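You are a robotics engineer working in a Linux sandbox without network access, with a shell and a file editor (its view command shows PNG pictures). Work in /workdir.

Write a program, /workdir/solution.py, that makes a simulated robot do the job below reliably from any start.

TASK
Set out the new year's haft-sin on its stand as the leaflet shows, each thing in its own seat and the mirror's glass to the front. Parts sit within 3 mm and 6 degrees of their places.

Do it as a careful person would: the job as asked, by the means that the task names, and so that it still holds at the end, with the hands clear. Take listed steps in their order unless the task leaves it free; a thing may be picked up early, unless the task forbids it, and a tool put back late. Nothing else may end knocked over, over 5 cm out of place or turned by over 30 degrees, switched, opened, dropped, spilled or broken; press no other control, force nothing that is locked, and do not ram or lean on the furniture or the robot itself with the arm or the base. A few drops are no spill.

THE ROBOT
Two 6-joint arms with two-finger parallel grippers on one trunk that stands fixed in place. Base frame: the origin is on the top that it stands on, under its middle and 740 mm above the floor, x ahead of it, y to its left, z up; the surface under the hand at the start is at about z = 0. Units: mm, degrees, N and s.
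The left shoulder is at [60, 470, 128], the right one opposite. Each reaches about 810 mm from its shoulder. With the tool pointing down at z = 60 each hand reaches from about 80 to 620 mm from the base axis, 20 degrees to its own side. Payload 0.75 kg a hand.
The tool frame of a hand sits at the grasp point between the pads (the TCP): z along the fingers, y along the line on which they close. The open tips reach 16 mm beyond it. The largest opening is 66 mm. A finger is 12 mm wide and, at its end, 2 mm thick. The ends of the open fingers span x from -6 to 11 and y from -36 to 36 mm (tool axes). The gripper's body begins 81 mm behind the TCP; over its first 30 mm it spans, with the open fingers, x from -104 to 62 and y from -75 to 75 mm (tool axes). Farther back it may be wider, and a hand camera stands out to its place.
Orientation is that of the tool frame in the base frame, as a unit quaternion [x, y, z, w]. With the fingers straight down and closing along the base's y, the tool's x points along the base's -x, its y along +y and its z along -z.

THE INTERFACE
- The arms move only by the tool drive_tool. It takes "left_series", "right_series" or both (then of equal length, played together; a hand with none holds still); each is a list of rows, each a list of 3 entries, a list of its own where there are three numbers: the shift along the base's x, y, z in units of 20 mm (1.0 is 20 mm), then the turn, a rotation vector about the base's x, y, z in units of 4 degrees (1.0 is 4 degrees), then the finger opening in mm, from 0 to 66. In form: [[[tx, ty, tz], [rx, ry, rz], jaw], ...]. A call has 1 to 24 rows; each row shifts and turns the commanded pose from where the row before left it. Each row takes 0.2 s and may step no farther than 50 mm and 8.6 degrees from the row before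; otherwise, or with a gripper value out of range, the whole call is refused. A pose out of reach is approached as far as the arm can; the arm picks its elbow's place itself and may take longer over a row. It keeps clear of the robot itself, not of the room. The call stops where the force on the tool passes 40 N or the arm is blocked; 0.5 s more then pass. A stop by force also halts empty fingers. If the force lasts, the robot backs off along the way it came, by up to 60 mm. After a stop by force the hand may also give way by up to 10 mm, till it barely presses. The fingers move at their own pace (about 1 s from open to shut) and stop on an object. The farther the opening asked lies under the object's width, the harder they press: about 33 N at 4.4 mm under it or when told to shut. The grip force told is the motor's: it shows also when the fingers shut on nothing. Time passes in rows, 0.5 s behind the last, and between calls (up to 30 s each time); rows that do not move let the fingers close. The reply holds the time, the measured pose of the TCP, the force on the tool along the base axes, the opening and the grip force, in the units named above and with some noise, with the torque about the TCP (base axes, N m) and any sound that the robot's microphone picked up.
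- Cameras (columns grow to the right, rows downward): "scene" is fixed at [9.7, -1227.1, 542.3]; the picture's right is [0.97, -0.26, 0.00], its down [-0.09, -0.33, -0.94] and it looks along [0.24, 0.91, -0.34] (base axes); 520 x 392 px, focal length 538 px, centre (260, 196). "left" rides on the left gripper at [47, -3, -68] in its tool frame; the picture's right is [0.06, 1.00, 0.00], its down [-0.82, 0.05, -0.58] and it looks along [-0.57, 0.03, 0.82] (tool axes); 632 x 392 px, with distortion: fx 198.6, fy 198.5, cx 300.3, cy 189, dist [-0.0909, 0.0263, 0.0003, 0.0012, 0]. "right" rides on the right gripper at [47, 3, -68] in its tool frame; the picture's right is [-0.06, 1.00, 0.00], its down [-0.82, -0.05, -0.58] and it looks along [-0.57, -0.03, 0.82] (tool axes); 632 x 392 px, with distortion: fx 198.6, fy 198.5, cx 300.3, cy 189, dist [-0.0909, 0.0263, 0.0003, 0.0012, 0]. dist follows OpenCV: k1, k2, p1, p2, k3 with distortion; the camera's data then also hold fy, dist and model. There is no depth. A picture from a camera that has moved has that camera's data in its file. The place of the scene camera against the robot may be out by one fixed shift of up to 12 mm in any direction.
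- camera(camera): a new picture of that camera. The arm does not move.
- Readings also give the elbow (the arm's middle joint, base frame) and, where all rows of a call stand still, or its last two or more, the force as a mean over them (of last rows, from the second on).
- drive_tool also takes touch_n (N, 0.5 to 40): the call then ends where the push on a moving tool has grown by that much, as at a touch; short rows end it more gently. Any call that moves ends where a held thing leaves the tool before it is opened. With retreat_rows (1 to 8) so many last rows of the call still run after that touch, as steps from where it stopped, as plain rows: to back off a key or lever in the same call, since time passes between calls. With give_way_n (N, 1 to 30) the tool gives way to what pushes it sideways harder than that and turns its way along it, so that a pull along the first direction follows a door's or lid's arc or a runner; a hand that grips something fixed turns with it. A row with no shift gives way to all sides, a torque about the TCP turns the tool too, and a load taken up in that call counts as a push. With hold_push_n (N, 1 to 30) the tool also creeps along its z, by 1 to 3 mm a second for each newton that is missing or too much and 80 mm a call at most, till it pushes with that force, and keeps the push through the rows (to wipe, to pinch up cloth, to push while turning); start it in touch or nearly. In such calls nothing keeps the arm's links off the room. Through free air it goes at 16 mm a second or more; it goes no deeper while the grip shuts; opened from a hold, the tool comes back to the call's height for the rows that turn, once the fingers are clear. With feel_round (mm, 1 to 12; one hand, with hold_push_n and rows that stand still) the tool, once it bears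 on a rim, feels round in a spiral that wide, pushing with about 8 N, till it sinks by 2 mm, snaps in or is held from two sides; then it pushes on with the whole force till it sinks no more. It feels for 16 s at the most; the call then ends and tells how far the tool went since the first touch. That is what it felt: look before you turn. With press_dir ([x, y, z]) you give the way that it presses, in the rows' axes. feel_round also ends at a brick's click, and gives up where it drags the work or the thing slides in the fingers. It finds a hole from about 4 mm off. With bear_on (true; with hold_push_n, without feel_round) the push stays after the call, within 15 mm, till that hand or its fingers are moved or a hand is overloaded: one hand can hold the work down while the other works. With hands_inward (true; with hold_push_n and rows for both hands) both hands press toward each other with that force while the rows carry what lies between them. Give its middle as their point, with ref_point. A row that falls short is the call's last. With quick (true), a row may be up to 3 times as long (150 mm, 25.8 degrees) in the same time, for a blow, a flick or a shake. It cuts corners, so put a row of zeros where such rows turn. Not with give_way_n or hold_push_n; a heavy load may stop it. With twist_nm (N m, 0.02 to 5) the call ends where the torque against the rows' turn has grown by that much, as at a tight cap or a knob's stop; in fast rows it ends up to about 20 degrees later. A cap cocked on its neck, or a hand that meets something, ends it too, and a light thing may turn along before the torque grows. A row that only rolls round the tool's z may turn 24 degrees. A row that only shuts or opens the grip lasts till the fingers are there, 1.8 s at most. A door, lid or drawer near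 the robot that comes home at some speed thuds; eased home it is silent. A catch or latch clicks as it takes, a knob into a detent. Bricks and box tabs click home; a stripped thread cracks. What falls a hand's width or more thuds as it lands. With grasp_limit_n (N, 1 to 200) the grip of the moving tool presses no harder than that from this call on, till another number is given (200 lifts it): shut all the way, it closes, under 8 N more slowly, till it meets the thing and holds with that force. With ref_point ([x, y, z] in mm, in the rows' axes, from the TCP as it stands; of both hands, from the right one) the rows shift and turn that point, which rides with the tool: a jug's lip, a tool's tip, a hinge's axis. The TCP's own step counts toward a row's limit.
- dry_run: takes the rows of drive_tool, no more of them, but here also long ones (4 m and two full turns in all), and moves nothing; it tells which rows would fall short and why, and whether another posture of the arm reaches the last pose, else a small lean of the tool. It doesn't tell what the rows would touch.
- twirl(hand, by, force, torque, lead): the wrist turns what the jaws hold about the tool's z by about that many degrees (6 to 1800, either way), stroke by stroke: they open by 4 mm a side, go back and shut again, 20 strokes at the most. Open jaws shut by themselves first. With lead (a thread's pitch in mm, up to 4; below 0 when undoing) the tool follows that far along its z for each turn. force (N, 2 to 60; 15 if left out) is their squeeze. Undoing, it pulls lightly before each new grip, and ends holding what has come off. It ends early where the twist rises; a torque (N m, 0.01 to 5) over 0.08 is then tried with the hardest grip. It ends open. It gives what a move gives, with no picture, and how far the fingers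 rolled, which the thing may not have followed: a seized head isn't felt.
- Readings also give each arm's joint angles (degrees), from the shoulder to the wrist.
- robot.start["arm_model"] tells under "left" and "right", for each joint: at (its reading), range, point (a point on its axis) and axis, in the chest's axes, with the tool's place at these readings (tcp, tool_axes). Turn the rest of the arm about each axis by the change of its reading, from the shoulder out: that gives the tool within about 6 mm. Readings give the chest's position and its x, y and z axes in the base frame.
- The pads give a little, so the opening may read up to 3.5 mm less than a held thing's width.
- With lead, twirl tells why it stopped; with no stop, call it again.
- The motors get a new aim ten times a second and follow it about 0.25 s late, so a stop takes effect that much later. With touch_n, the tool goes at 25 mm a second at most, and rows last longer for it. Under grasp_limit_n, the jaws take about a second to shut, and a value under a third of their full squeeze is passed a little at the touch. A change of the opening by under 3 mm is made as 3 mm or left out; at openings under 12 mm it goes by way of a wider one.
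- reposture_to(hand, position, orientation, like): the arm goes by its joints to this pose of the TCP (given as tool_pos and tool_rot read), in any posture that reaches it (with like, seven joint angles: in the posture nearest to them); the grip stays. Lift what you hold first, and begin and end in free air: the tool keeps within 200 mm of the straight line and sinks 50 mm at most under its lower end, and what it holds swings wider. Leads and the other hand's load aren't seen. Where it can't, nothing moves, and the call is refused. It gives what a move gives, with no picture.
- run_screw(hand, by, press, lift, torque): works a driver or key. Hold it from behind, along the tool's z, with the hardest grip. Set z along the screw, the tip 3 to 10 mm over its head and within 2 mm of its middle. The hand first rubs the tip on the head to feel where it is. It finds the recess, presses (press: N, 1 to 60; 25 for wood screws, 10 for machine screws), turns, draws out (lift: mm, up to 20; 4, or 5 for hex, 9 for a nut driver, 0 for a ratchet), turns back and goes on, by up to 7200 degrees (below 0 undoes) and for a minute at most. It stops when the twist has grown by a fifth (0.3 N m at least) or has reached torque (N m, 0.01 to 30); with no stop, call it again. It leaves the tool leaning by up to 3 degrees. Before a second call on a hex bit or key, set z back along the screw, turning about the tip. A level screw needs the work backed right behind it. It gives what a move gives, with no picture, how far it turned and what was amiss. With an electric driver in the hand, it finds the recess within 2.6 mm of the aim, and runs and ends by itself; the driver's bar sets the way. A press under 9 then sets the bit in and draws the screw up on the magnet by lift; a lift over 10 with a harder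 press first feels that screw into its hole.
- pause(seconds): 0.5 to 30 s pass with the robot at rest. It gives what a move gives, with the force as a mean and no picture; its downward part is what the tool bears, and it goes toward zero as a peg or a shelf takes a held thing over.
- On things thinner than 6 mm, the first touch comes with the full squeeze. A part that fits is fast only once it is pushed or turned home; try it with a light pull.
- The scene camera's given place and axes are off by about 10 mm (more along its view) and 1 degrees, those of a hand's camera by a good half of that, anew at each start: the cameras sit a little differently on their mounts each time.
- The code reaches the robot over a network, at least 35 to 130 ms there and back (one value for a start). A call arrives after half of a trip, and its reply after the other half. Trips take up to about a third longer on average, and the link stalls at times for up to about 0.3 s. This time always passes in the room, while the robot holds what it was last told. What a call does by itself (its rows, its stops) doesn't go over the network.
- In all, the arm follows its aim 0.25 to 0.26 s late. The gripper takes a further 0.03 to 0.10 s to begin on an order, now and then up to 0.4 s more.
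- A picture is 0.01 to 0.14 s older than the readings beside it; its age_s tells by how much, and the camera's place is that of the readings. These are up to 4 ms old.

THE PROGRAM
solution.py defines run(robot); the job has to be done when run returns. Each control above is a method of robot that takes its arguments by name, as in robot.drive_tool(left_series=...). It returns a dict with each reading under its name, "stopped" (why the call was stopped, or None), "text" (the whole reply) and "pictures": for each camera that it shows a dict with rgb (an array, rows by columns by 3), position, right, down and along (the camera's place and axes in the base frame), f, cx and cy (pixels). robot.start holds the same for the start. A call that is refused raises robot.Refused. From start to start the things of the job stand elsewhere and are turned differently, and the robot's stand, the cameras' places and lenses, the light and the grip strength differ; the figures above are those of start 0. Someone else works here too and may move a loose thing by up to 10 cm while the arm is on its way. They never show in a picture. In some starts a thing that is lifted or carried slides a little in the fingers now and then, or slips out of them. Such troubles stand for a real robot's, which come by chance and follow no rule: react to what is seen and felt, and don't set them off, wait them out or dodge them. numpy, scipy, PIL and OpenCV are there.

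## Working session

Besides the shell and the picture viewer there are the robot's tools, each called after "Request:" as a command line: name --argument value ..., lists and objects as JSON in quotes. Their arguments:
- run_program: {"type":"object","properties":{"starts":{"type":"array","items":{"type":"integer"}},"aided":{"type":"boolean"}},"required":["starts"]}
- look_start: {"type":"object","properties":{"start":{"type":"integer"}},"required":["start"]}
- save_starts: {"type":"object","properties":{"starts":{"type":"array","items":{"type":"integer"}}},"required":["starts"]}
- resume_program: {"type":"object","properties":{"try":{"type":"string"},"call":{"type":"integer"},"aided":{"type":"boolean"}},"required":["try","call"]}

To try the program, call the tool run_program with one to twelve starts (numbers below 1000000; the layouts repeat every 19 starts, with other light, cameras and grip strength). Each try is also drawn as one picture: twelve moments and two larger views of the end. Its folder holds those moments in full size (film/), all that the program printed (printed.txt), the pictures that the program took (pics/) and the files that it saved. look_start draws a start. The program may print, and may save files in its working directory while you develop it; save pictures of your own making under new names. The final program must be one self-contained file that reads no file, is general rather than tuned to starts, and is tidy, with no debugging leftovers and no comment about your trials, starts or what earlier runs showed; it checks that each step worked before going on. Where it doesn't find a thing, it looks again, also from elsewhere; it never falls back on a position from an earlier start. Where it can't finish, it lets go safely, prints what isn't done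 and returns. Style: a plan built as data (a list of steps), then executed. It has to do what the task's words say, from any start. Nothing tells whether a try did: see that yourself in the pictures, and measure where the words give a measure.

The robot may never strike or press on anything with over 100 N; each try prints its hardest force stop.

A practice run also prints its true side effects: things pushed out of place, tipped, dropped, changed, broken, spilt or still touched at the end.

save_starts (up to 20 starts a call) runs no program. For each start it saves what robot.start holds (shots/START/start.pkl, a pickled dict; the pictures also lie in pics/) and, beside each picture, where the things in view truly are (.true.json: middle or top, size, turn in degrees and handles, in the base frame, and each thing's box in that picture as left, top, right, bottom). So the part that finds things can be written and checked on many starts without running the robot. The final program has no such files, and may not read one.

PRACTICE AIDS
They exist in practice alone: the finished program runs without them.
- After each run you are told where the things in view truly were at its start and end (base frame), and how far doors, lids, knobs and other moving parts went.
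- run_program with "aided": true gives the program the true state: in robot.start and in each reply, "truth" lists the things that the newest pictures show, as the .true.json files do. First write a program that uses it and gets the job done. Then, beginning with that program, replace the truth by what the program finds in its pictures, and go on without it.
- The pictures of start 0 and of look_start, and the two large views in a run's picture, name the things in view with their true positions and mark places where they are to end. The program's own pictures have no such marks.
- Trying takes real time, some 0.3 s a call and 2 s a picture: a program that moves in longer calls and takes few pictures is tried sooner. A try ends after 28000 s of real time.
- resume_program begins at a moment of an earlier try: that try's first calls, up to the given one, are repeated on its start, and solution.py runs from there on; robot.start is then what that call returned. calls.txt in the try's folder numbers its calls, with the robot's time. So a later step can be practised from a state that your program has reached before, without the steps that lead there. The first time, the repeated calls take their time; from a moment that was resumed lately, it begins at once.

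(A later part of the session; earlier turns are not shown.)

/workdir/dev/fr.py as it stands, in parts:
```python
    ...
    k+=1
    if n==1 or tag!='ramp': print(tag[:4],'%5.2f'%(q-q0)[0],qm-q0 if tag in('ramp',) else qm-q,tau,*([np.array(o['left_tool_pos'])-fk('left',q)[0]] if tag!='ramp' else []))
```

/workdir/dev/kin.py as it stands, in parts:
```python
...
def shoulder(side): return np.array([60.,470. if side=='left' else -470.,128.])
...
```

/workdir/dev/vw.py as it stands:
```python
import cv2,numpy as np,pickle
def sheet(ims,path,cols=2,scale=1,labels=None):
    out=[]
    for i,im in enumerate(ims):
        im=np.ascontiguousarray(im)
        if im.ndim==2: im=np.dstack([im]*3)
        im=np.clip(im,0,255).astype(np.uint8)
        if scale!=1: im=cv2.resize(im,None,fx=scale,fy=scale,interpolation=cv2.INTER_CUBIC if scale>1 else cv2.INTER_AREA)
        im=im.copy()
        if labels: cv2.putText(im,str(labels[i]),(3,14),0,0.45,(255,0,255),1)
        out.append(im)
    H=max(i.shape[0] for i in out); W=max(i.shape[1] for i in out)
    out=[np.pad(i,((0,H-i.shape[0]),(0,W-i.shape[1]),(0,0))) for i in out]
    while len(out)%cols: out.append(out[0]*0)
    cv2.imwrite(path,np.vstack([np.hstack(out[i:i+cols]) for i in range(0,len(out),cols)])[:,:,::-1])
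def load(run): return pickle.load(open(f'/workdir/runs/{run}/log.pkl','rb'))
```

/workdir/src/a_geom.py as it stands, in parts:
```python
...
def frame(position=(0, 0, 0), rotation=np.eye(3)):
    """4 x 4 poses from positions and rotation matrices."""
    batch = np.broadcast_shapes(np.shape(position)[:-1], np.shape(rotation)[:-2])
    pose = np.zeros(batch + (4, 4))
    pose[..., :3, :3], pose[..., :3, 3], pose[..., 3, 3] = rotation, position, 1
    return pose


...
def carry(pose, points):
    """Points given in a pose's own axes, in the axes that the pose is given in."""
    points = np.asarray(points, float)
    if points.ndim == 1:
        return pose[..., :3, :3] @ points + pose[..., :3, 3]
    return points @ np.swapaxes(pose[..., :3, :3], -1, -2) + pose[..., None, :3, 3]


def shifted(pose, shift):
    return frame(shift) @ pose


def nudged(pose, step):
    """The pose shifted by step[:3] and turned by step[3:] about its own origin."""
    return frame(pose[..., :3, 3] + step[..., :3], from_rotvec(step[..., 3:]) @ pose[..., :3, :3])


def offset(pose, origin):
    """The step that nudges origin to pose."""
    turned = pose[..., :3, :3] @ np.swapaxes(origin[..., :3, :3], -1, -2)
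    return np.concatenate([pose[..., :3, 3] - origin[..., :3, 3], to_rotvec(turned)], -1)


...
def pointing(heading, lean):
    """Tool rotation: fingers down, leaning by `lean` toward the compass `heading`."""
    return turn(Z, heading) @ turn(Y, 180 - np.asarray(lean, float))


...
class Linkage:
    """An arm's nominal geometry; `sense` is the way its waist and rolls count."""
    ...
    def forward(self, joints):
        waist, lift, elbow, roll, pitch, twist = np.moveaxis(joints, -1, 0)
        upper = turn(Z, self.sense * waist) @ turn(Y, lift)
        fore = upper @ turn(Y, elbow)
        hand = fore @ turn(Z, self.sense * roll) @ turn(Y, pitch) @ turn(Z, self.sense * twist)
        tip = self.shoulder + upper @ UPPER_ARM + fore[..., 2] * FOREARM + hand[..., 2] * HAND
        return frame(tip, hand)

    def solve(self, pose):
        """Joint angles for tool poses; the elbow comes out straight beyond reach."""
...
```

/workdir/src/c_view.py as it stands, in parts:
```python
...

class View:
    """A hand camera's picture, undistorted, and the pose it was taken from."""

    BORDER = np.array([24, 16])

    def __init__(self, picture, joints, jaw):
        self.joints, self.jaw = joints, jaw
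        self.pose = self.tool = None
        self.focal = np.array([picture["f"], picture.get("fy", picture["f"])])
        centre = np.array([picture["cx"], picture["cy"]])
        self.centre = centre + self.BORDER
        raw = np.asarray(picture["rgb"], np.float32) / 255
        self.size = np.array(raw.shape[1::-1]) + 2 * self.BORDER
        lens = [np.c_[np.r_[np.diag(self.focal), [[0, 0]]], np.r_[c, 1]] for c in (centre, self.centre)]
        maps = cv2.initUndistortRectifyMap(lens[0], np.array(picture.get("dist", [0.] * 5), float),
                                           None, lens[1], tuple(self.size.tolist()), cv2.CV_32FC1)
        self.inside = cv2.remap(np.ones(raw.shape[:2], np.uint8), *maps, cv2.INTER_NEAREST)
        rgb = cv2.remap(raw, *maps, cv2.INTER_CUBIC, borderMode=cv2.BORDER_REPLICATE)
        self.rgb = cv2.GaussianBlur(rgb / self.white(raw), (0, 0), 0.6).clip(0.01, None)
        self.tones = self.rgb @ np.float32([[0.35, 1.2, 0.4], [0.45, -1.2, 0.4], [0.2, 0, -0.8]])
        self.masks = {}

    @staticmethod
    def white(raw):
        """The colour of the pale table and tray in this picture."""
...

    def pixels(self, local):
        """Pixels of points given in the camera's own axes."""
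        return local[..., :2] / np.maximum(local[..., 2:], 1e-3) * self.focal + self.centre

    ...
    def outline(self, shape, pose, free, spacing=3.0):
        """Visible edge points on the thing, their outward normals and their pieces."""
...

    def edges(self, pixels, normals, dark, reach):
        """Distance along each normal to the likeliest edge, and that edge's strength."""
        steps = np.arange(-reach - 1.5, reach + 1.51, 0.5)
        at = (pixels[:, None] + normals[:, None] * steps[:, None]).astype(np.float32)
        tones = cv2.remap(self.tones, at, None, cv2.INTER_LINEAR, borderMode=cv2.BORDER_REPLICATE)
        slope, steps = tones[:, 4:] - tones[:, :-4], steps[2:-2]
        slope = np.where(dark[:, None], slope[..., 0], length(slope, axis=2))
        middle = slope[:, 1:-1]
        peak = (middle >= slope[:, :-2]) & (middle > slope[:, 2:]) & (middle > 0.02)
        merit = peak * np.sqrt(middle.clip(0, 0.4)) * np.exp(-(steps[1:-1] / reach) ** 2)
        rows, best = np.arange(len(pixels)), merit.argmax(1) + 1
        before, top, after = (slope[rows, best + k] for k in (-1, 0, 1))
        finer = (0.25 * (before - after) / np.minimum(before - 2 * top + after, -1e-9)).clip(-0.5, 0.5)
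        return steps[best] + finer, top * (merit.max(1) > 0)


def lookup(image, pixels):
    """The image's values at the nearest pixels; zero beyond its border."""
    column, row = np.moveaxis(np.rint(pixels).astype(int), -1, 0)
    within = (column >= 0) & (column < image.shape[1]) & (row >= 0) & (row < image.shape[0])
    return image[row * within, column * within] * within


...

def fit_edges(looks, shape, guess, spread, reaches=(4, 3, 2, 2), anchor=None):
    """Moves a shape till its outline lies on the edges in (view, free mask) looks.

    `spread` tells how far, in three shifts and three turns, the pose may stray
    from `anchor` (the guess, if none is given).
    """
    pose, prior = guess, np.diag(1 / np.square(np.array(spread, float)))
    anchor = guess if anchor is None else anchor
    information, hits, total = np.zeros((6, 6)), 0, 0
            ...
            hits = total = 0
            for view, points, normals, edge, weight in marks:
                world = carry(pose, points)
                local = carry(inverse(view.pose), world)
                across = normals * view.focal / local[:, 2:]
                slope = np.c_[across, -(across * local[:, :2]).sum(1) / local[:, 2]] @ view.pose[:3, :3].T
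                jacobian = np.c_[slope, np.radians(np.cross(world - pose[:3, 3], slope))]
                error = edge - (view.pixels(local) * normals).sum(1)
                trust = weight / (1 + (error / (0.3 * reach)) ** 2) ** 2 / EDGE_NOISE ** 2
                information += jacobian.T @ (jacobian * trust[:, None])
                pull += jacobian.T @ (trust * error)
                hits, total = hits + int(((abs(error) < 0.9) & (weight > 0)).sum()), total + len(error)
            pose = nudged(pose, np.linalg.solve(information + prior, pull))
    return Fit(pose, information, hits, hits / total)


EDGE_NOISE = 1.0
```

View /workdir/v/a.png

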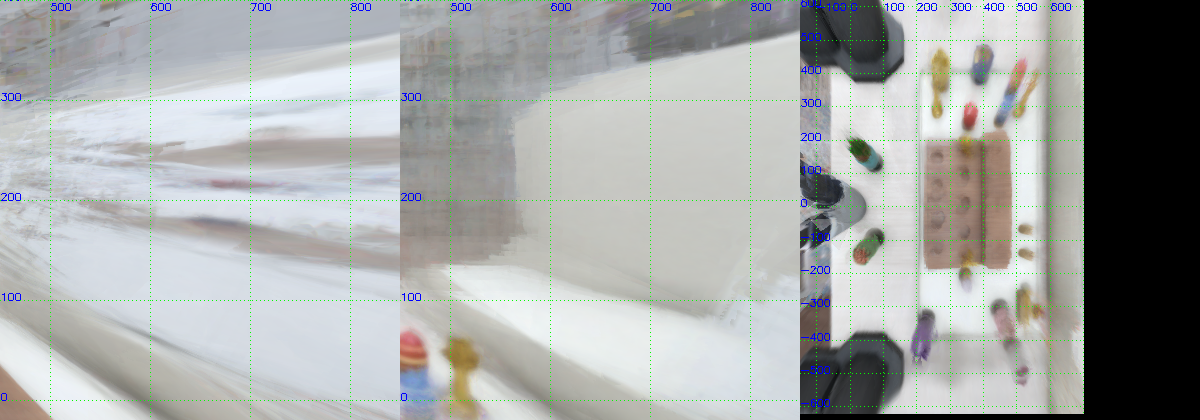

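```bash
cd /workdir && python - <<'EOF'
s=open('src/c_view.py').read()
s=s.replace('''        self.masks = {}
''','''        self.hsv = cv2.cvtColor(self.rgb, cv2.COLOR_RGB2HSV)
        self.likeness = {}
''')
s=s.replace('''    def pixels(self, local):''','''    def like(self, colour):
        """How much each pixel looks like a named colour, from 0 to 1."""
        if colour not in self.likeness:
            hue, saturation, value = cv2.split(self.hsv)
            (first, last), saturations, values = COLOURS[colour]
            off_hue = abs((hue - (first + last) / 2 + 180) % 360 - 180) - (last - first) / 2
            self.likeness[colour] = ((1 - off_hue / 8).clip(0, 1) * within(saturation, *saturations)
                                     * within(value, *values))
        return self.likeness[colour]

    def pixels(self, local):''')
s=s.replace('''class View:''','''# Hue, saturation and value, with the table as white.
COLOURS = {
    "red": ((-10, 9), (0.42, 1), (0.45, 2)),
    "gold": ((35, 52), (0.33, 1), (0.45, 2)),
    "green": ((110, 150), (0.16, 1), (0.5, 2)),
    "grass": ((72, 150), (0.28, 1), (0, 0.62)),
    "teal": ((175, 198), (0.2, 1), (0.45, 2)),
    "blue": ((212, 234), (0.2, 1), (0.4, 2)),
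    "purple": ((254, 282), (0.22, 1), (0, 2)),
    "lilac": ((240, 310), (0.035, 0.16), (0.55, 2)),
    "pink": ((305, 352), (0.09, 0.3), (0.8, 2)),
    "wine": ((330, 351), (0.2, 0.7), (0, 0.75)),
    "brown": ((5, 26), (0.22, 0.7), (0, 0.85)),
    "wood": ((10, 27), (0.16, 0.8), (0, 1.0)),
    "white": ((0, 360), (0, 0.13), (0.8, 2)),
}


def within(values, low, high):
    """1 between two bounds, fading to 0 a third beyond either."""
    return np.minimum(3 * values / max(low, 1e-6) - 2, 4 - 3 * values / high).clip(0, 1)


class View:''')
s=s.replace('''    within = (column >= 0) & (column < image.shape[1]) & (row >= 0) & (row < image.shape[0])
    return image[row * within, column * within] * within''','''    inside = (column >= 0) & (column < image.shape[1]) & (row >= 0) & (row < image.shape[0])
    return image[row * inside, column * inside] * inside''')
s=s.replace('''    def edges(self, pixels''','''    def contrast(self, pixels, normals, dark, blur):
        """How clearly an edge runs through each pixel, square to its normal, from 0 to 1."""
        if blur not in self.slopes:
            soft = cv2.GaussianBlur(self.tones, (0, 0), blur)
            across, down = (cv2.Sobel(soft, cv2.CV_32F, *way, scale=blur / 3) for way in ((1, 0), (0, 1)))
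            self.slopes[blur] = [across[..., 0].copy(), down[..., 0].copy(), (across ** 2).sum(2),
                                 (across * down).sum(2), (down ** 2).sum(2)]
        at, (u, v) = pixels.astype(np.float32), normals.T.astype(np.float32)
        x, y, xx, xy, yy = (cv2.remap(image, at, None, cv2.INTER_LINEAR) for image in self.slopes[blur])
        square = (u * u * xx + 2 * u * v * xy + v * v * yy).clip(0)
        strength = np.where(dark, u * x + v * y, np.sqrt(square)) - np.sqrt((xx + yy - square).clip(0))
        return strength.clip(0) / (abs(strength) + 0.1)

    def edges(self, pixels''')
s=s.replace("        self.likeness = {}\n","        self.likeness, self.slopes = {}, {}\n")
s=s.replace('''def fit_edges(''','''def best_match(looks, shape, guess, poses, blur):
    """Of many poses near a guess, the one whose outline lies best on the pictures' edges."""
    scores = np.zeros(len(poses))
    for view, free in looks:
        points, normals, pieces = view.outline(shape, guess, free, spacing=2 + 2 * blur)
        if len(points):
            pixels = view.pixels(carry(inverse(view.pose) @ poses, points))
            dark = np.array([piece.dark for piece in pieces])
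            scores += (view.contrast(pixels, normals, dark, blur) * lookup(free, pixels)).sum(1)
    return poses[scores.argmax()] if scores.any() else guess


def lattice(spans, spacings):
    """Every step, in three shifts and three turns, on a grid within the spans."""
    counts = np.ceil(np.array(spans) / spacings - 0.25).astype(int)
    return np.array(list(itertools.product(*[range(-n, n + 1) for n in counts]))) * spacings


def fit_edges(''')
s=s.replace(" / EDGE_NOISE ** 2","").replace("\n\nEDGE_NOISE = 1.0\n","\n")
open('src/c_view.py','w').write(s)
EOF
cat > src/d_arm.py <<'EOF'

# ---------------------------------------------------------------------- arms

class Trouble(Exception):
    """A move or a step didn't go as it should."""


# How far an arm may be out: joint zeros, place of its base, shift and turn of its camera.
FLAW_SPREAD = np.array([2, 1, 1, 4, 4, 5, 10, 10, 4, 6, 6, 6, 0.6, 0.6, 0.6])
FRICTION = np.array([0.25, 0.45, 0.5, 0.2, 0.2, 0.2])  # half of each joint's dead band
OPEN = 66.0


def camera_pose(picture):
    axes = np.array([picture[axis] for axis in ("right", "down", "along")]).T
    return frame(picture["position"], Rotation.from_matrix(axes).as_matrix())


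class Arm:
    """An arm and its camera; it drives to true poses despite friction and false readings."""

    def __init__(self, robot, side):
        self.robot, self.side = robot, side
        model = robot.start["arm_model"][side]
        self.linkage = Linkage(np.add(robot.start["chest position"], model["point"][1]),
                               np.sign(model["axis"][0][2]))
        self.flaws = np.zeros(len(FLAW_SPREAD))
        self.read(robot.start)
        self.command = self.linkage.forward(self.joints)
        self.mount = inverse(self.command) @ camera_pose(robot.start["pictures"][side])
        self.sag = np.zeros(6)
        self.jaw = OPEN

    def read(self, reply):
        rotation = Rotation.from_quat(reply[self.side + "_tool_rot"]).as_matrix()
        self.joints = self.linkage.solve(frame(reply[self.side + "_tool_pos"], rotation))
        self.opening = reply[self.side + "_opening"]
        self.squeeze = reply[self.side + "_finger_force"]

    def tool_at(self, joints, flaws=None):
        flaws = self.flaws if flaws is None else flaws
        return shifted(self.linkage.forward(joints + flaws[:6]), flaws[6:9])

    def eye(self, flaws=None):
        """The camera's true pose in the tool's axes."""
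        return nudged(self.mount, (self.flaws if flaws is None else flaws)[9:])

    def joints_for(self, poses):
        return self.linkage.solve(shifted(poses, -self.flaws[6:9])) - self.flaws[:6]

    @property
    def tool(self):
        return self.tool_at(self.joints)

    def look(self):
        picture = self.robot.camera(camera=self.side)["pictures"][self.side]
        self.joints = self.linkage.solve(camera_pose(picture) @ inverse(self.mount))
        return self.locate(View(picture, self.joints, self.opening))

    def locate(self, view):
        view.tool = self.tool_at(view.joints)
        view.pose = view.tool @ self.eye()
        return view

    def send(self, commands, jaw=None, still=2, **options):
        """Plays commanded poses, one to a row, and then rests for some rows."""
        self.jaw = self.jaw if jaw is None else float(np.clip(jaw, 0, OPEN))
        rows = []
        for pose in commands:
            step, self.command = offset(pose, self.command), pose
            count = int(max(length(step[:3]) / 45, length(step[3:]) / 8)) + 1
            rows += [[list(step[:3] / 20 / count), list(step[3:] / 4 / count), self.jaw]] * count
        rows += [[[0, 0, 0], [0, 0, 0], self.jaw]] * still
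        for first in range(0, len(rows), 24):
            reply = self.robot.drive_tool(**{self.side + "_series": rows[first:first + 24]}, **options)
            self.read(reply)
            if reply["stopped"]:
                self.command = self.linkage.forward(self.joints + self.sag)
                raise Trouble(f"the {self.side} arm was stopped: {reply['stopped']}")

    def steer(self, path, still=2, **options):
        """Drives through joint angles, leading each joint that moves by its friction."""
        path = np.atleast_2d(path)
        before = np.vstack([self.joints, path[:-1]])
        lead = FRICTION * np.sign(path - before) * (abs(path - before) > 0.02)
        aims = path + self.sag + lead
        self.send(self.linkage.forward(aims), still=still, **options)
        learnt = aims[-1] - lead[-1] - self.joints
        self.sag = np.where(lead[-1] != 0, learnt, self.sag).clip(-3, 3)
EOF
cat > dev/build.py <<'EOF'
import glob,sys,re
src=''.join(open(f).read() for f in sorted(glob.glob('/workdir/src/[a-z]_*.py')))
if sys.argv[1]=='final':
    src=''.join(l for l in src.splitlines(True) if not l.rstrip().endswith('#D'))
else:
    src+='\n\n'+open('/workdir/dev/rec.py').read()
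    if sys.argv[1]!='dev': src+='\n\n'+open(sys.argv[1]).read()
    src+='\n\nrun=recorded(run)\n'
open('/workdir/solution.py','w').write(src); compile(src,'solution.py','exec'); print(len(src.splitlines()),'lines')
EOF
cat > dev/rec.py <<'EOF'
import pickle,traceback,time
np.set_printoptions(precision=2,suppress=True,linewidth=200)
class Rec:
    now=0; calls=0; truth=None
    def __init__(s,r):
        s._r=r; s.start=r.start; s.Refused=r.Refused; s.f=open('log.pkl','wb'); pickle.dump(r.start,s.f); Rec.truth=r.start.get('truth')
    def __getattr__(s,name):
        def call(**kw):
            o=getattr(s._r,name)(**kw); Rec.now=o.get('t',Rec.now); Rec.calls+=1; Rec.last=o
            if 'truth' in o: Rec.truth=o['truth']
            e=dict(o); e['pictures']={k:{a:b for a,b in p.items() if a!='rgb'} for k,p in o.get('pictures',{}).items()}
            pickle.dump((name,kw,e),s.f); s.f.flush(); return o
        return call
def note(*a):
    with open('dbg.txt','a') as f: print('%d/%.0f'%(Rec.calls,Rec.now),*[('%.2f'%x if isinstance(x,(float,np.floating)) else x) for x in a],file=f)
def recorded(run):
    def wrapped(robot):
        try: run(Rec(robot))
        except Exception: note(traceback.format_exc()); raise
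        note('end cpu',time.process_time())
    return wrapped
EOF
cat > dev/x_fine.py <<'EOF'
def run(robot):
    rng=np.random.default_rng(0)
    for side in ('left','right'):
        a=Arm(robot,side); s=a.linkage.sense
        for P,lean in [((262,0,110),0),((412,s*60,210),35),((330,-s*140,130),10)]:
            d=np.array(P)-a.linkage.shoulder
            goal=a.joints_for(frame(P,pointing(np.degrees(np.arctan2(d[1],d[0])),lean)))
            a.steer(np.linspace(a.joints,goal,14)[1:]); note(side,'arrive',a.joints-goal,'sag',a.sag)
            for k in range(3): a.steer(goal); note(side,'trim',a.joints-goal,offset(a.tool,a.tool_at(goal))[:3],'sag',a.sag)
            for k in range(14):
                q0=a.joints.copy(); st=np.zeros(6); j=[[0],[2],[3,4],[1]][k%4]; st[j]=rng.choice([-1,1],len(j))*rng.choice([.06,.12,.25,.5],len(j))
                a.steer(q0+st); q1=a.joints.copy(); a.look(); note(side,'step',st,'got',q1-q0,'cam',a.joints-q1) if k<4 else note(side,'step',st,'got',q1-q0)
            q0=a.joints.copy(); a.steer(q0); note('centre',a.joints-q0)
            for k in range(2): a.send([],still=10); note('rest',a.joints-q0)
        a.steer(np.linspace(a.joints,a.joints_for(frame((250,-s*450,250),pointing(0,0))),14)[1:])
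EOF
python dev/build.py dev/x_fine.py
```

```text
625 lines
```

Request:
run_program --starts '[2,3]' --aided true

```text
start 2: the program crashed; ended at 37 s after 36 calls; force stops 1, the hardest at 40 N; side effects: none; picture: runs/008_start2/film.png
truly, at the start (base frame, mm): white sumac bowl middle [146.0, -101.0, 21.0], turned -30.0 degrees; small yellow bowl middle [340.0, 451.0, 17.0], turned 28.0 degrees; blue coin bowl middle [520.0, 318.0, 25.0], turned -43.0 degrees; small purple bowl middle [336.0, -323.0, 23.0], turned -128.0 degrees; pink pudding bowl middle [346.0, -220.0, 23.0], turned -46.0 degrees; teal sprout bowl middle [228.0, 351.0, 37.0], turned 120.0 degrees; green oleaster bowl middle [187.0, -326.0, 23.0], turned -11.0 degrees; small red apple middle [320.0, 308.0, 26.0], turned -6.0 degrees; garlic bulb middle [437.0, -278.0, 26.0], turned 113.0 degrees; red wooden egg middle [483.0, 459.0, 24.0], turned 30.0 degrees; blue wooden egg middle [486.0, 5.0, 30.0], turned 2.0 degrees; arched mirror middle [505.0, -275.0, 81.0], turned -90.0 degrees; brass candlestick middle [410.0, 342.0, 40.0], turned -8.0 degrees; red candle middle [510.0, -65.0, 49.0], turned -90.0 degrees; brass candlestick middle [489.0, 222.0, 40.0], turned 33.0 degrees; red candle middle [510.0, -135.0, 49.0], turned -90.0 degrees
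truly, at the end (base frame, mm): white sumac bowl middle [146.0, -101.0, 21.0], turned -30.0 degrees; small yellow bowl middle [340.0, 451.0, 17.0], turned 28.0 degrees; blue coin bowl middle [520.0, 318.0, 25.0], turned -43.0 degrees; small purple bowl middle [336.0, -323.0, 23.0], turned -128.0 degrees; pink pudding bowl middle [346.0, -220.0, 23.0], turned -46.0 degrees; teal sprout bowl middle [228.0, 351.0, 37.0], turned 120.0 degrees; green oleaster bowl middle [187.0, -326.0, 23.0], turned -11.0 degrees; small red apple middle [320.0, 308.0, 26.0], turned -6.0 degrees; garlic bulb middle [437.0, -278.0, 26.0], turned 113.0 degrees; red wooden egg middle [483.0, 459.0, 24.0], turned 30.0 degrees; blue wooden egg middle [486.0, 5.0, 30.0], turned 2.0 degrees; arched mirror middle [505.0, -275.0, 81.0], turned -90.0 degrees; brass candlestick middle [410.0, 342.0, 40.0], turned -8.0 degrees; red candle middle [510.0, -65.0, 49.0], turned -90.0 degrees; brass candlestick middle [489.0, 222.0, 40.0], turned 33.0 degrees; red candle middle [510.0, -135.0, 49.0], turned -90.0 degrees
Traceback (most recent call last):
  File "solution.py", line 602, in wrapped
    try: run(Rec(robot))
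         ~~~^^^^^^^^^^^^
  File "solution.py", line 615, in run
    a.steer(np.linspace(a.joints,goal,14)[1:]); note(side,'arrive',a.joints-goal,'sag',a.sag)
    ~~~~~~~^^^^^^^^^^^^^^^^^^^^^^^^^^^^^^^^^^^
  File "solution.py", line 580, in steer
    self.send(self.linkage.forward(aims), still=still, **options)
    ~~~~~~~~~^^^^^^^^^^^^^^^^^^^^^^^^^^^^^^^^^^^^^^^^^^^^^^^^^^^^
  File "solution.py", line 572, in send
    raise Trouble(f"the {self.side} arm was stopped: {reply['stopped']}")
<run_path>.Trouble: the left arm was stopped: stopped in row 13 (left hand): the force on the tool passed its limit at 40 N (the readings are from after the stop) (hand on the other arm); the commanded pose is now the measured one

start 3: the program crashed; ended at 5 s after 2 calls; force stops 0; side effects: none; picture: runs/008_start3/film.png
truly, at the start (base frame, mm): white sumac bowl middle [67.0, -180.0, 21.0], turned -114.0 degrees; small yellow bowl middle [282.0, 361.0, 23.0], turned -80.0 degrees; blue coin bowl middle [505.0, 88.0, 25.0], turned 179.0 degrees; small purple bowl middle [142.0, -72.0, 17.0], turned -89.0 degrees; pink pudding bowl middle [432.0, -429.0, 17.0], turned -85.0 degrees; teal sprout bowl middle [152.0, 349.0, 31.0], turned 76.0 degrees; green oleaster bowl middle [355.0, -215.0, 27.0], turned -90.0 degrees; small red apple middle [396.0, 357.0, 26.0], turned 6.0 degrees; garlic bulb middle [448.0, -249.0, 26.0], turned 76.0 degrees; red wooden egg middle [470.0, 325.0, 33.0], turned -90.0 degrees; blue wooden egg middle [440.0, 245.0, 33.0], turned -90.0 degrees; arched mirror middle [505.0, -275.0, 81.0], turned -90.0 degrees; brass candlestick middle [523.0, 312.0, 40.0], turned -7.0 degrees; red candle middle [510.0, -65.0, 49.0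], turned -90.0 degrees; brass candlestick middle [279.0, 268.0, 40.0], turned 47.0 degrees; red candle middle [510.0, -135.0, 49.0], turned -90.0 degrees
truly, at the end (base frame, mm): white sumac bowl middle [67.0, -180.0, 21.0], turned -114.0 degrees; small yellow bowl middle [282.0, 361.0, 23.0], turned -80.0 degrees; blue coin bowl middle [505.0, 88.0, 25.0], turned 179.0 degrees; small purple bowl middle [142.0, -72.0, 17.0], turned -89.0 degrees; pink pudding bowl middle [432.0, -429.0, 17.0], turned -85.0 degrees; teal sprout bowl middle [152.0, 349.0, 31.0], turned 76.0 degrees; green oleaster bowl middle [355.0, -215.0, 27.0], turned -90.0 degrees; small red apple middle [396.0, 357.0, 26.0], turned 6.0 degrees; garlic bulb middle [448.0, -249.0, 26.0], turned 76.0 degrees; blue wooden egg middle [440.0, 245.0, 33.0], turned -90.0 degrees; arched mirror middle [505.0, -275.0, 81.0], turned -90.0 degrees; brass candlestick middle [523.0, 312.0, 40.0], turned -7.0 degrees; red candle middle [510.0, -65.0, 49.0], turned -90.0 degrees; brass candlestick middle [279.0, 268.0, 40.0], turned 47.0 degrees; red candle middle [510.0, -135.0, 49.0], turned -90.0 degrees; haft-sin stand middle [336.0, 10.0, 24.0], turned -90.0 degrees
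Traceback (most recent call last):
  File "solution.py", line 602, in wrapped
    try: run(Rec(robot))
         ~~~^^^^^^^^^^^^
  File "solution.py", line 616, in run
    for k in range(3): a.steer(goal); note(side,'trim',a.joints-goal,offset(a.tool,a.tool_at(goal))[:3],'sag',a.sag)
                       ~~~~~~~^^^^^^
  File "solution.py", line 580, in steer
    self.send(self.linkage.forward(aims), still=still, **options)
    ~~~~~~~~~^^^^^^^^^^^^^^^^^^^^^^^^^^^^^^^^^^^^^^^^^^^^^^^^^^^^
  File "solution.py", line 572, in send
    raise Trouble(f"the {self.side} arm was stopped: {reply['stopped']}")
<run_path>.Trouble: the left arm was stopped: stopped in row 3 (left hand): the arm was blocked (hand on the other arm); the commanded pose is now the measured one
```

```bash
cd /workdir && python - <<'EOF'
s=open('dev/x_fine.py').read()
s=s.replace("""    for side in ('left','right'):
        a=Arm(robot,side); s=a.linkage.sense
""","""    A=[Arm(robot,side) for side in ('left','right')]
    for a in A: a.steer(np.linspace(a.joints,a.joints_for(frame((280,-a.linkage.sense*450,260),pointing(0,0))),14)[1:])
    for a in A:
        side=a.side; s=a.linkage.sense
""")
open('dev/x_fine.py','w').write(s)
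s=open('src/d_arm.py').read()
s=s.replace("self.command = self.linkage.forward(self.joints + self.sag)","self.command = self.linkage.forward(self.joints)")
open('src/d_arm.py','w').write(s)
EOF
python dev/build.py dev/x_fine.py
```

```text
627 lines
```

Request:
run_program --starts '[2]' --aided true

```text
start 2: the program ran to its end; ended at 223 s after 214 calls; force stops 0; side effects: none; picture: runs/009_start2/film.png
truly, at the start (base frame, mm): white sumac bowl middle [146.0, -101.0, 21.0], turned -30.0 degrees; small yellow bowl middle [340.0, 451.0, 17.0], turned 28.0 degrees; blue coin bowl middle [520.0, 318.0, 25.0], turned -43.0 degrees; small purple bowl middle [336.0, -323.0, 23.0], turned -128.0 degrees; pink pudding bowl middle [346.0, -220.0, 23.0], turned -46.0 degrees; teal sprout bowl middle [228.0, 351.0, 37.0], turned 120.0 degrees; green oleaster bowl middle [187.0, -326.0, 23.0], turned -11.0 degrees; small red apple middle [320.0, 308.0, 26.0], turned -6.0 degrees; garlic bulb middle [437.0, -278.0, 26.0], turned 113.0 degrees; red wooden egg middle [483.0, 459.0, 24.0], turned 30.0 degrees; blue wooden egg middle [486.0, 5.0, 30.0], turned 2.0 degrees; arched mirror middle [505.0, -275.0, 81.0], turned -90.0 degrees; brass candlestick middle [410.0, 342.0, 40.0], turned -8.0 degrees; red candle middle [510.0, -65.0, 49.0], turned -90.0 degrees; brass candlestick middle [489.0, 222.0, 40.0], turned 33.0 degrees; red candle middle [510.0, -135.0, 49.0], turned -90.0 degrees
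truly, at the end (base frame, mm): white sumac bowl middle [146.0, -101.0, 21.0], turned -30.0 degrees; small yellow bowl middle [340.0, 451.0, 17.0], turned 28.0 degrees; blue coin bowl middle [520.0, 318.0, 25.0], turned -43.0 degrees; small purple bowl middle [336.0, -323.0, 23.0], turned -128.0 degrees; pink pudding bowl middle [346.0, -220.0, 23.0], turned -46.0 degrees; teal sprout bowl middle [228.0, 351.0, 37.0], turned 120.0 degrees; green oleaster bowl middle [187.0, -326.0, 23.0], turned -11.0 degrees; small red apple middle [320.0, 308.0, 26.0], turned -6.0 degrees; garlic bulb middle [437.0, -278.0, 26.0], turned 113.0 degrees; red wooden egg middle [483.0, 459.0, 24.0], turned 30.0 degrees; blue wooden egg middle [486.0, 5.0, 30.0], turned 2.0 degrees; arched mirror middle [505.0, -275.0, 81.0], turned -90.0 degrees; brass candlestick middle [410.0, 342.0, 40.0], turned -8.0 degrees; red candle middle [510.0, -65.0, 49.0], turned -90.0 degrees; brass candlestick middle [489.0, 222.0, 40.0], turned 33.0 degrees; red candle middle [510.0, -135.0, 49.0], turned -90.0 degrees
```

```bash
cd /workdir && head -66 runs/009_start2/dbg.txt | sed 's/  */ /g; s/ 0\. / 0 /g; s/-0\. /0 /g'
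```

```text
3/12 left arrive [ 1.16 -0.37 2.83 1.23 -1.49 0.4 ] sag [ 0.16 0.71 -1.4 -1.23 0.12 0.43]
4/13 left trim [-0.07 -0.03 -0.24 -0.29 0.46 0.13] [1.3 1.2 1.5] sag [ 0.24 0.74 -1.15 -0.94 -0.33 0.3 ]
5/14 left trim [-0.08 0.17 0.03 0.29 -0.39 0.05] [ 0.2 -1.2 -1.7] sag [ 0.32 0.57 -1.19 -1.23 0.06 0.25]
6/16 left trim [-0.08 0.16 -0.7 0.16 0.57 -0.09] [ 0.5 -0.7 2.2] sag [ 0.4 0.4 -0.48 -1.39 -0.51 0.34]
8/17 left step [0.25 0 0. 0 0. 0 ] got [ 0.14 0.04 -0.09 -0.13 -0.14 -0.01] cam [ 0.07 0.26 -0.48 -0.06 0.23 0.13]
10/18 left step [0. 0 0.12 0 0. 0 ] got [-0.08 -0.16 0.48 -0.14 -0.22 -0.12] cam [ 0.05 0.31 -0.56 -0.08 0.32 0.08]
12/20 left step [ 0 0. 0 -0.06 -0.06 0 ] got [-0.01 0.08 -0.23 -0.14 -0.04 -0.02] cam [ 0.03 0.21 -0.37 -0.04 0.14 0.01]
14/21 left step [ 0 -0.5 0 0. 0 0. ] got [-0.03 -0.33 -0.13 0.01 -0.19 -0.09] cam [ 0.06 0.38 -0.67 -0.07 0.35 0.11]
16/23 left step [0.5 0 0. 0 0. 0 ] got [ 0.61 -0.4 0.38 -0.2 -0.43 0.01]
18/24 left step [0. 0 0.25 0 0. 0 ] got [-0.07 -0.3 0.61 0.09 -0.2 -0.03]
20/26 left step [0. 0 0. 0.25 0.25 0 ] got [-0.02 -0.24 -0.36 0.24 0.33 0.03]
22/27 left step [0. 0.5 0 0. 0 0. ] got [-0.06 0.47 -0.02 0.06 -0.46 -0.03]
24/28 left step [-0.5 0 0. 0 0. 0 ] got [-0.48 -0.08 -0.39 0.08 -0.45 -0.03]
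26/30 left step [0. 0 0.06 0 0. 0 ] got [-0.09 -0.12 0.01 0.11 0.04 -0.07]
28/31 left step [ 0 0. 0 -0.25 0.06 0 ] got [-0.03 -0.31 0.04 -0.1 -0.28 -0.01]
30/33 left step [0. 0.25 0 0. 0 0. ] got [-0.03 0.04 0.58 0.02 -0.57 0.01]
32/34 left step [0.06 0 0. 0 0. 0 ] got [-0.02 0.09 -0.37 0.03 0.26 0 ]
34/36 left step [ 0 0. -0.5 0 0. 0 ] got [-0.04 -0.05 -1.31 -0.12 0.13 -0.02]
35/37 centre [-0.02 -0.25 0.7 -0.27 0.03 0.02]
36/40 rest [ 0.01 -0.27 0.72 -0.33 -0.07 -0.1 ]
37/42 rest [ 0.05 -0.19 0.58 -0.33 -0.01 -0.06]
38/46 left arrive [-0.04 1.05 -1.78 0.38 0.61 -0.59] sag [ 0.5 -0.58 1.43 -1.83 -0.89 0.34]
39/47 left trim [-0.07 1.05 0.58 -0.26 -0.01 -0.74] [ 1.3 0.8 -15.8] sag [ 0.57 -1.63 0.85 -1.57 -0.88 1.09]
40/48 left trim [ 0.05 -0.02 -0.44 0.24 -0.18 -0.26] [-0.3 -1.9 3.8] sag [ 0.52 -1.6 1.29 -1.81 -0.88 1.35]
41/50 left trim [-0.03 -0.03 0.84 -0.09 -0.03 -0.16] [-0.5 1.9 -5.6] sag [ 0.55 -1.57 0.45 -1.72 -0.85 1.5 ]
43/51 left step [-0.25 0 0. 0 0. 0 ] got [-0.18 0.02 -0.13 -0.12 0.03 0.06] cam [-0.01 0.52 -1.05 0.03 0.53 -0.03]
45/52 left step [ 0 0. -0.12 0 0. 0 ] got [-0.02 -0.52 -0.03 0.03 -0.31 0.14] cam [ 0.04 0.48 -0.95 -0.04 0.46 -0.01]
47/54 left step [ 0 0. 0 -0.12 -0.06 0 ] got [-0.06 -0.53 0.54 -0.2 -0.44 0.08] cam [ 0.05 0.51 -1.09 -0.13 0.61 0.14]
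49/55 left step [ 0 -0.06 0 0. 0 0. ] got [-0.05 -0.58 -0.08 0.12 0.65 -0.09] cam [ 0.04 0.62 -1.23 -0.11 0.7 0.07]
51/57 left step [-0.25 0 0. 0 0. 0 ] got [-0.04 -0.5 0.51 -0.17 -0.17 0.34]
53/58 left step [0. 0 0.25 0 0. 0 ] got [-0.06 -0.5 1.13 0.09 -0.56 0.14]
55/60 left step [ 0 0. 0 -0.5 0.12 0 ] got [-0.03 -0.51 -0.34 -0.46 0.45 0 ]
57/61 left step [ 0 -0.5 0 0. 0 0. ] got [-0.03 -0.55 -0.19 -0.05 -0.38 0.18]
59/63 left step [0.5 0 0. 0 0. 0 ] got [ 0.29 -0.56 0.25 -0.1 -0.51 0.45]
61/64 left step [ 0 0. -0.25 0 0. 0 ] got [-0.04 -0.65 -1.63 0.08 0.33 0.15]
63/66 left step [0. 0 0. 0.5 0.25 0 ] got [-0.03 -0.79 1.42 0.53 -0.35 0.08]
65/67 left step [0. 0.12 0 0. 0 0. ] got [-0.06 0.87 -1.14 0.25 1.42 0.29]
67/68 left step [0.06 0 0. 0 0. 0 ] got [ 0.1 -0.34 -0.95 -0.23 0.91 0.23]
69/70 left step [0. 0 0.25 0 0. 0 ] got [ 0.02 -0.8 1.44 -0.25 -0.13 0.38]
70/71 centre [-0.07 -0.84 -1.3 0.03 0.86 0.19]
71/74 rest [-0.01 -0.91 -1.21 -0.16 0.64 0.35]
72/77 rest [-0.02 -0.86 -1.32 -0.15 0.7 0.34]
73/80 left arrive [-0.43 -1.71 -0.42 0.22 0.63 -0.24] sag [ 0.87 -0.04 0.08 -1.93 -0.84 1.74]
74/82 left trim [-0.08 -0.83 0.63 -0.24 -0.22 -0.19] [-0.5 2.7 2.8] sag [ 0.95 0.8 -0.55 -1.7 -0.62 1.93]
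75/83 left trim [ 0.17 0.43 -0.55 -0.13 0.63 0.59] [-0.3 -1. -0.5] sag [ 0.78 0.37 0 -1.57 -1.24 1.34]
76/84 left trim [ 0.14 0.11 0.41 0.09 -0.74 0.16] [-0.7 -1.2 -2.7] sag [ 0.64 0.26 -0.41 -1.66 -0.5 1.18]
78/85 left step [0.25 0 0. 0 0. 0 ] got [ 0.05 0 -0.04 -0.01 0.29 -0.05] cam [ 0.06 0.19 -0.29 -0.07 0.18 0.1 ]
80/87 left step [ 0 0. -0.12 0 0. 0 ] got [-0.03 -0.13 -0.57 -0.05 0.42 -0.02] cam [ 0.05 0.19 -0.32 -0.03 0.1 0.05]
82/88 left step [ 0 0. 0 -0.25 -0.5 0 ] got [-0.04 -0.26 0.35 -0.51 -0.58 -0.14] cam [ 0.06 0.25 -0.34 -0.12 0.09 0.09]
84/90 left step [ 0 -0.5 0 0. 0 0. ] got [-0.07 -0.4 0.36 0.01 0.34 -0.17] cam [ 0.07 0.28 -0.39 -0.13 0.2 0.17]
86/91 left step [0.12 0 0. 0 0. 0 ] got [ 0.33 -0.25 0.33 0.03 0.25 -0.1 ]
88/93 left step [0. 0 0.25 0 0. 0 ] got [-0.07 -0.27 0.43 0.08 0.05 -0.12]
90/94 left step [ 0 0. 0 -0.25 -0.25 0 ] got [-0.09 -0.2 0.11 0.1 0.04 -0.13]
92/96 left step [0. 0.12 0 0. 0 0. ] got [-0.08 -0.1 0.23 0.08 -0.05 -0.09]
94/97 left step [0.12 0 0. 0 0. 0 ] got [-0.04 -0.26 0.39 -0.03 -0.31 -0.02]
96/98 left step [ 0 0. -0.5 0 0. 0 ] got [-0.04 -0.19 -0.4 -0.01 -0.14 0 ]
98/100 left step [ 0 0. 0 -0.25 -0.25 0 ] got [-0.06 -0.21 0.28 -0.5 -0.54 -0.18]
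100/101 left step [ 0 -0.06 0 0. 0 0. ] got [-0.08 -0.23 0.34 0.13 0.26 -0.18]
102/103 left step [-0.5 0 0. 0 0. 0 ] got [-0.27 -0.17 0.24 0.03 0.15 -0.07]
104/104 left step [ 0 0. -0.5 0 0. 0 ] got [-0.11 -0.21 -0.81 0.07 0.5 -0.15]
105/106 centre [-0.1 -0.24 0.42 0.11 0.48 -0.08]
106/108 rest [-0.11 -0.18 0.29 0.12 0.55 -0.09]
107/111 rest [-0.11 -0.13 0.2 0.12 0.6 -0.09]
109/119 right arrive [ 1. 0.05 1.44 1.03 -1.21 0.44] sag [ 0.08 0.05 -0.93 -1.03 0.21 0.16]
110/121 right trim [-0.52 0.16 -0.18 -0.29 0.21 -0.23] [ 5.2 -2.3 -0.5] sag [ 0.6 -0.11 -0.75 -0.74 0 0.39]
111/122 right trim [ 0.57 0.12 -0.02 0.26 -0.14 0.13] [-5.3 2.8 -1. ] sag [ 0.03 -0.23 -0.73 -1. 0.14 0.26]
```

```bash
cd /workdir/dev && cat >> lib.py <<'EOF'
def readlog(run):
    f=open(f'/workdir/runs/{run}/log.pkl','rb'); start=pickle.load(f); L=[]
    while True:
        try: L.append(pickle.load(f))
        except (EOFError,pickle.UnpicklingError): return start,L
def q6(o,side): return np.array(o[side+'_joint angles'])[[0,1,3,4,5,6]]
def tool_read(o,side): return frame(o[side+'_tool_pos'],Rotation.from_quat(o[side+'_tool_rot']).as_matrix())
EOF
cat > noise.py <<'EOF'
from lib import *
start,L=readlog('009_start2')
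for side,s in(('left',-1),('right',1)):
    K=Linkage((60,-s*470,128),s); last=start; M=[offset(inverse(tool_read(start,side))@camera_pose(start['pictures'][side]),np.eye(4))]; M2=[]; E=[]
    for n,kw,o in L:
        if n=='camera' and kw['camera']==side:
            M.append(offset(inverse(tool_read(last,side))@camera_pose(o['pictures'][side]),np.eye(4))); M2.append(offset(inverse(K.forward(q6(last,side)))@camera_pose(o['pictures'][side]),np.eye(4)))
        if n=='drive_tool': last=o; E.append(offset(tool_read(o,side),K.forward(q6(o,side))))
    M=np.array(M); print(side,'start',M[0],'\n mean',M[1:].mean(0),'sd',M[1:].std(0),'\n byjoints',np.mean(M2,0),np.std(M2,0),'\n read-fk',np.mean(E,0),np.std(E,0))
# idle arm noise
idle=[o for n,kw,o in L[40:105] if n=='drive_tool']
print(np.std([q6(o,'right') for o in idle],0),np.std([offset(tool_read(o,'right'),tool_read(idle[0],'right')) for o in idle],0))
print(np.array([q6(o,'right') for o in idle])[-8:]); print(np.array([o['right_tool_pos'] for o in idle])[-8:])
EOF
python noise.py
```

```text
left start [ 47.85  -3.3  -69.11 -28.07 -26.45  83.63] 
 mean [ 46.51  -3.56 -69.06 -28.08 -26.38  83.67] sd [0.2  0.14 0.21 0.05 0.05 0.04] 
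 byjoints [ 46.49  -3.57 -68.99 -28.1  -26.41  83.62] [0.24 0.33 0.33 0.06 0.05 0.03] 
 read-fk [-0.   -0.08 -0.08 -0.03 -0.02  0.05] [0.24 0.22 0.28 0.06 0.07 0.06]
right start [ 46.91   2.86 -69.09 -26.88 -28.41  90.3 ] 
 mean [ 46.02   3.15 -69.02 -26.93 -28.55  90.22] sd [0.38 0.15 0.27 0.05 0.04 0.06] 
 byjoints [ 45.97   3.2  -68.97 -26.98 -28.61  90.26] [0.37 0.28 0.39 0.05 0.05 0.04] 
 read-fk [-0.    0.09  0.05  0.02 -0.03 -0.01] [0.21 0.17 0.26 0.07 0.05 0.06]
[0.   0.04 0.   0.   0.   0.05] [0.06 0.04 0.1  0.   0.   0.  ]
[[  4.  -26.2 108.8   1.   97.8   4.4]
 [  4.  -26.2 108.8   1.   97.8   4.4]
 [  4.  -26.2 108.8   1.   97.8   4.4]
 [  4.  -26.2 108.8   1.   97.8   4.4]
 [  4.  -26.2 108.8   1.   97.8   4.4]
 [  4.  -26.2 108.8   1.   97.8   4.4]
 [  4.  -26.2 108.8   1.   97.8   4.4]
 [  4.  -26.2 108.8   1.   97.8   4.4]]
[[ 276.2 -451.4  262.5]
 [ 276.2 -451.4  262.5]
 [ 276.2 -451.4  262.5]
 [ 276.2 -451.4  262.6]
 [ 276.2 -451.4  262.6]
 [ 276.2 -451.4  262.6]
 [ 276.2 -451.4  262.6]
 [ 276.2 -451.4  262.6]]
```

```bash
cd /workdir && python - <<'EOF'
s=open('src/d_arm.py').read()
a=s.index("        self.read(robot.start)"); b=s.index("    def tool_at")
s=s[:a]+'''        self.read(robot.pause(seconds=1))
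        self.command = self.linkage.forward(self.joints)
        self.mount = inverse(self.command) @ camera_pose(self.picture())
        self.sag = np.zeros(6)
        self.jaw = OPEN

    def read(self, reply):
        """Takes up a reply; the tool's place refines the joints' rounded angles."""
        joints = np.delete(reply[self.side + "_joint angles"], 2)
        tips = self.linkage.forward(joints + np.eye(7, 6) * 0.01)[:, :3, 3]
        slope = (tips[:6] - tips[6]).T / 0.01
        miss = reply[self.side + "_tool_pos"] - tips[6]
        self.joints = joints + slope.T @ np.linalg.solve(slope @ slope.T + np.eye(3), miss)
        self.opening = reply[self.side + "_opening"]

'''+s[b:]
a=s.index("    def look(self)"); b=s.index("    def locate")
s=s[:a]+'''    def picture(self):
        return self.robot.camera(camera=self.side)["pictures"][self.side]

    def look(self):
        picture = self.picture()
        joints = self.linkage.solve(camera_pose(picture) @ inverse(self.mount))
        return self.locate(View(picture, joints, self.opening))

'''+s[b:]
s+='''
    def at_height(self, joints, point, height):
        """These joint angles with the shoulder turned to bring a point of the tool to a height."""
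        joints = np.array(joints)
        for _ in range(3):
            here = carry(self.tool_at(joints), point)
            lever = length(here[:2] - self.linkage.shoulder[:2])
            joints[1] += np.degrees((here[2] - height) / lever)
        return joints

    def landing(self, joints, point, height):
        return carry(self.tool_at(self.at_height(joints, point, height)), point)[:2]

    def line_up(self, pose, point, rise, tolerance):
        """Hovers so that the shoulder alone can then lower a point of the tool to its place.

        Friction makes the big joints coarse, so the last trimming is left to the wrist.
        """
        goal = carry(pose, point)
        hover = self.at_height(self.joints_for(pose), point, goal[2] + rise)
        for _ in range(12):
            landing = self.landing(self.joints, point, goal[2])
            miss, wanted = goal[:2] - landing, self.joints.copy()
            astray = abs(hover - self.joints) > [0.3, np.inf, 0.6, 1.5, 1.5, 0.7]
            too_high = carry(self.tool, point)[2] - goal[2] - rise
            note('  line',miss,'dz',too_high,'dq',hover-self.joints) #D
            if astray.any():
                wanted = np.where(astray | (abs(hover - self.joints) > 0.15), hover, wanted)
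            elif length(miss) > tolerance:
                slope = np.array([self.landing(self.joints + step, point, goal[2]) - landing
                                  for step in np.eye(6)[3:5]]).T
                wanted[3:5] += slope.T @ np.linalg.solve(slope @ slope.T + 0.1 * np.eye(2), miss)
            elif abs(too_high) < 0.4 * rise:
                return True
            level = self.at_height(wanted, point, goal[2] + rise)
            wanted[1] = level[1] if abs(level[1] - self.joints[1]) > 0.03 * rise else self.joints[1]
            self.steer(wanted)
        return False

    def lower(self, point, height, rows=3):
        self.steer(np.linspace(self.joints, self.at_height(self.joints, point, height), rows + 1)[1:])
'''
open('src/d_arm.py','w').write(s)
EOF
cat > dev/x_fine.py <<'EOF'
def run(robot):
    rng=np.random.default_rng(int(robot.start['left_tool_pos'][0]))
    A=[Arm(robot,side) for side in ('left','right')]
    for a in A:
        T=frame((280,-a.linkage.sense*450,260),pointing(0,0)); a.read(robot.reposture_to(hand=a.side,position=list(T[:3,3]),orientation=[0,1,0,0])); a.command=T
    for a in A:
        side=a.side; s=a.linkage.sense
        for k in range(9):
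            P,lean=[((262,0,110),0),((412,s*60,210),35),((300,-s*140,130),10)][k%3]; P=np.array(P)+rng.normal(size=3)*[15,30,0]
            d=P-a.linkage.shoulder; T=frame(P,pointing(np.degrees(np.arctan2(d[1],d[0]))+rng.normal()*25,lean))
            point=carry(inverse(T),P-40*Z); goal=P-40*Z
            a.steer(np.linspace(a.joints,a.joints_for(shifted(T,[0,0,30])),12)[1:]); c=Rec.calls
            ok=a.line_up(T,point,6,.5); e0=a.landing(a.joints,point,goal[2])-goal[:2]; q=a.joints.copy()
            a.lower(point,goal[2]-1); e1=carry(a.tool,point)-goal; dq=a.joints-q
            a.steer(a.joints,still=3); e2=carry(a.tool,point)-goal
            note('RES',side,k%3,ok,Rec.calls-c-2,e0,e1,e2,'dq',dq,'sag',a.sag)
        a.steer(np.linspace(a.joints,a.joints_for(frame((250,-s*450,250),pointing(0,0))),14)[1:])
EOF
python dev/build.py dev/x_fine.py
```

```text
674 lines
```

Request:
run_program --starts '[2]' --aided true

```text
start 2: the program ran to its end; ended at 332 s after 217 calls; force stops 0; side effects: none; picture: runs/010_start2/film.png
truly, at the start (base frame, mm): white sumac bowl middle [146.0, -101.0, 21.0], turned -30.0 degrees; small yellow bowl middle [340.0, 451.0, 17.0], turned 28.0 degrees; blue coin bowl middle [520.0, 318.0, 25.0], turned -43.0 degrees; small purple bowl middle [336.0, -323.0, 23.0], turned -128.0 degrees; pink pudding bowl middle [346.0, -220.0, 23.0], turned -46.0 degrees; teal sprout bowl middle [228.0, 351.0, 37.0], turned 120.0 degrees; green oleaster bowl middle [187.0, -326.0, 23.0], turned -11.0 degrees; small red apple middle [320.0, 308.0, 26.0], turned -6.0 degrees; garlic bulb middle [437.0, -278.0, 26.0], turned 113.0 degrees; red wooden egg middle [483.0, 459.0, 24.0], turned 30.0 degrees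; blue wooden egg middle [486.0, 5.0, 30.0], turned 2.0 degrees; arched mirror middle [505.0, -275.0, 81.0], turned -90.0 degrees; brass candlestick middle [410.0, 342.0, 40.0], turned -8.0 degrees; red candle middle [510.0, -65.0, 49.0], turned -90.0 degrees; brass candlestick middle [489.0, 222.0, 40.0], turned 33.0 degrees; red candle middle [510.0, -135.0, 49.0], turned -90.0 degrees
truly, at the end (base frame, mm): white sumac bowl middle [146.0, -101.0, 21.0], turned -30.0 degrees; small yellow bowl middle [340.0, 451.0, 17.0], turned 28.0 degrees; blue coin bowl middle [520.0, 318.0, 25.0], turned -43.0 degrees; small purple bowl middle [336.0, -323.0, 23.0], turned -128.0 degrees; pink pudding bowl middle [346.0, -220.0, 23.0], turned -46.0 degrees; teal sprout bowl middle [228.0, 351.0, 37.0], turned 120.0 degrees; green oleaster bowl middle [187.0, -326.0, 23.0], turned -11.0 degrees; small red apple middle [320.0, 308.0, 26.0], turned -6.0 degrees; garlic bulb middle [437.0, -278.0, 26.0], turned 113.0 degrees; red wooden egg middle [483.0, 459.0, 24.0], turned 30.0 degrees; blue wooden egg middle [486.0, 5.0, 30.0], turned 2.0 degrees; arched mirror middle [505.0, -275.0, 81.0], turned -90.0 degrees; brass candlestick middle [410.0, 342.0, 40.0], turned -8.0 degrees; brass candlestick middle [489.0, 222.0, 40.0], turned 33.0 degrees
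```

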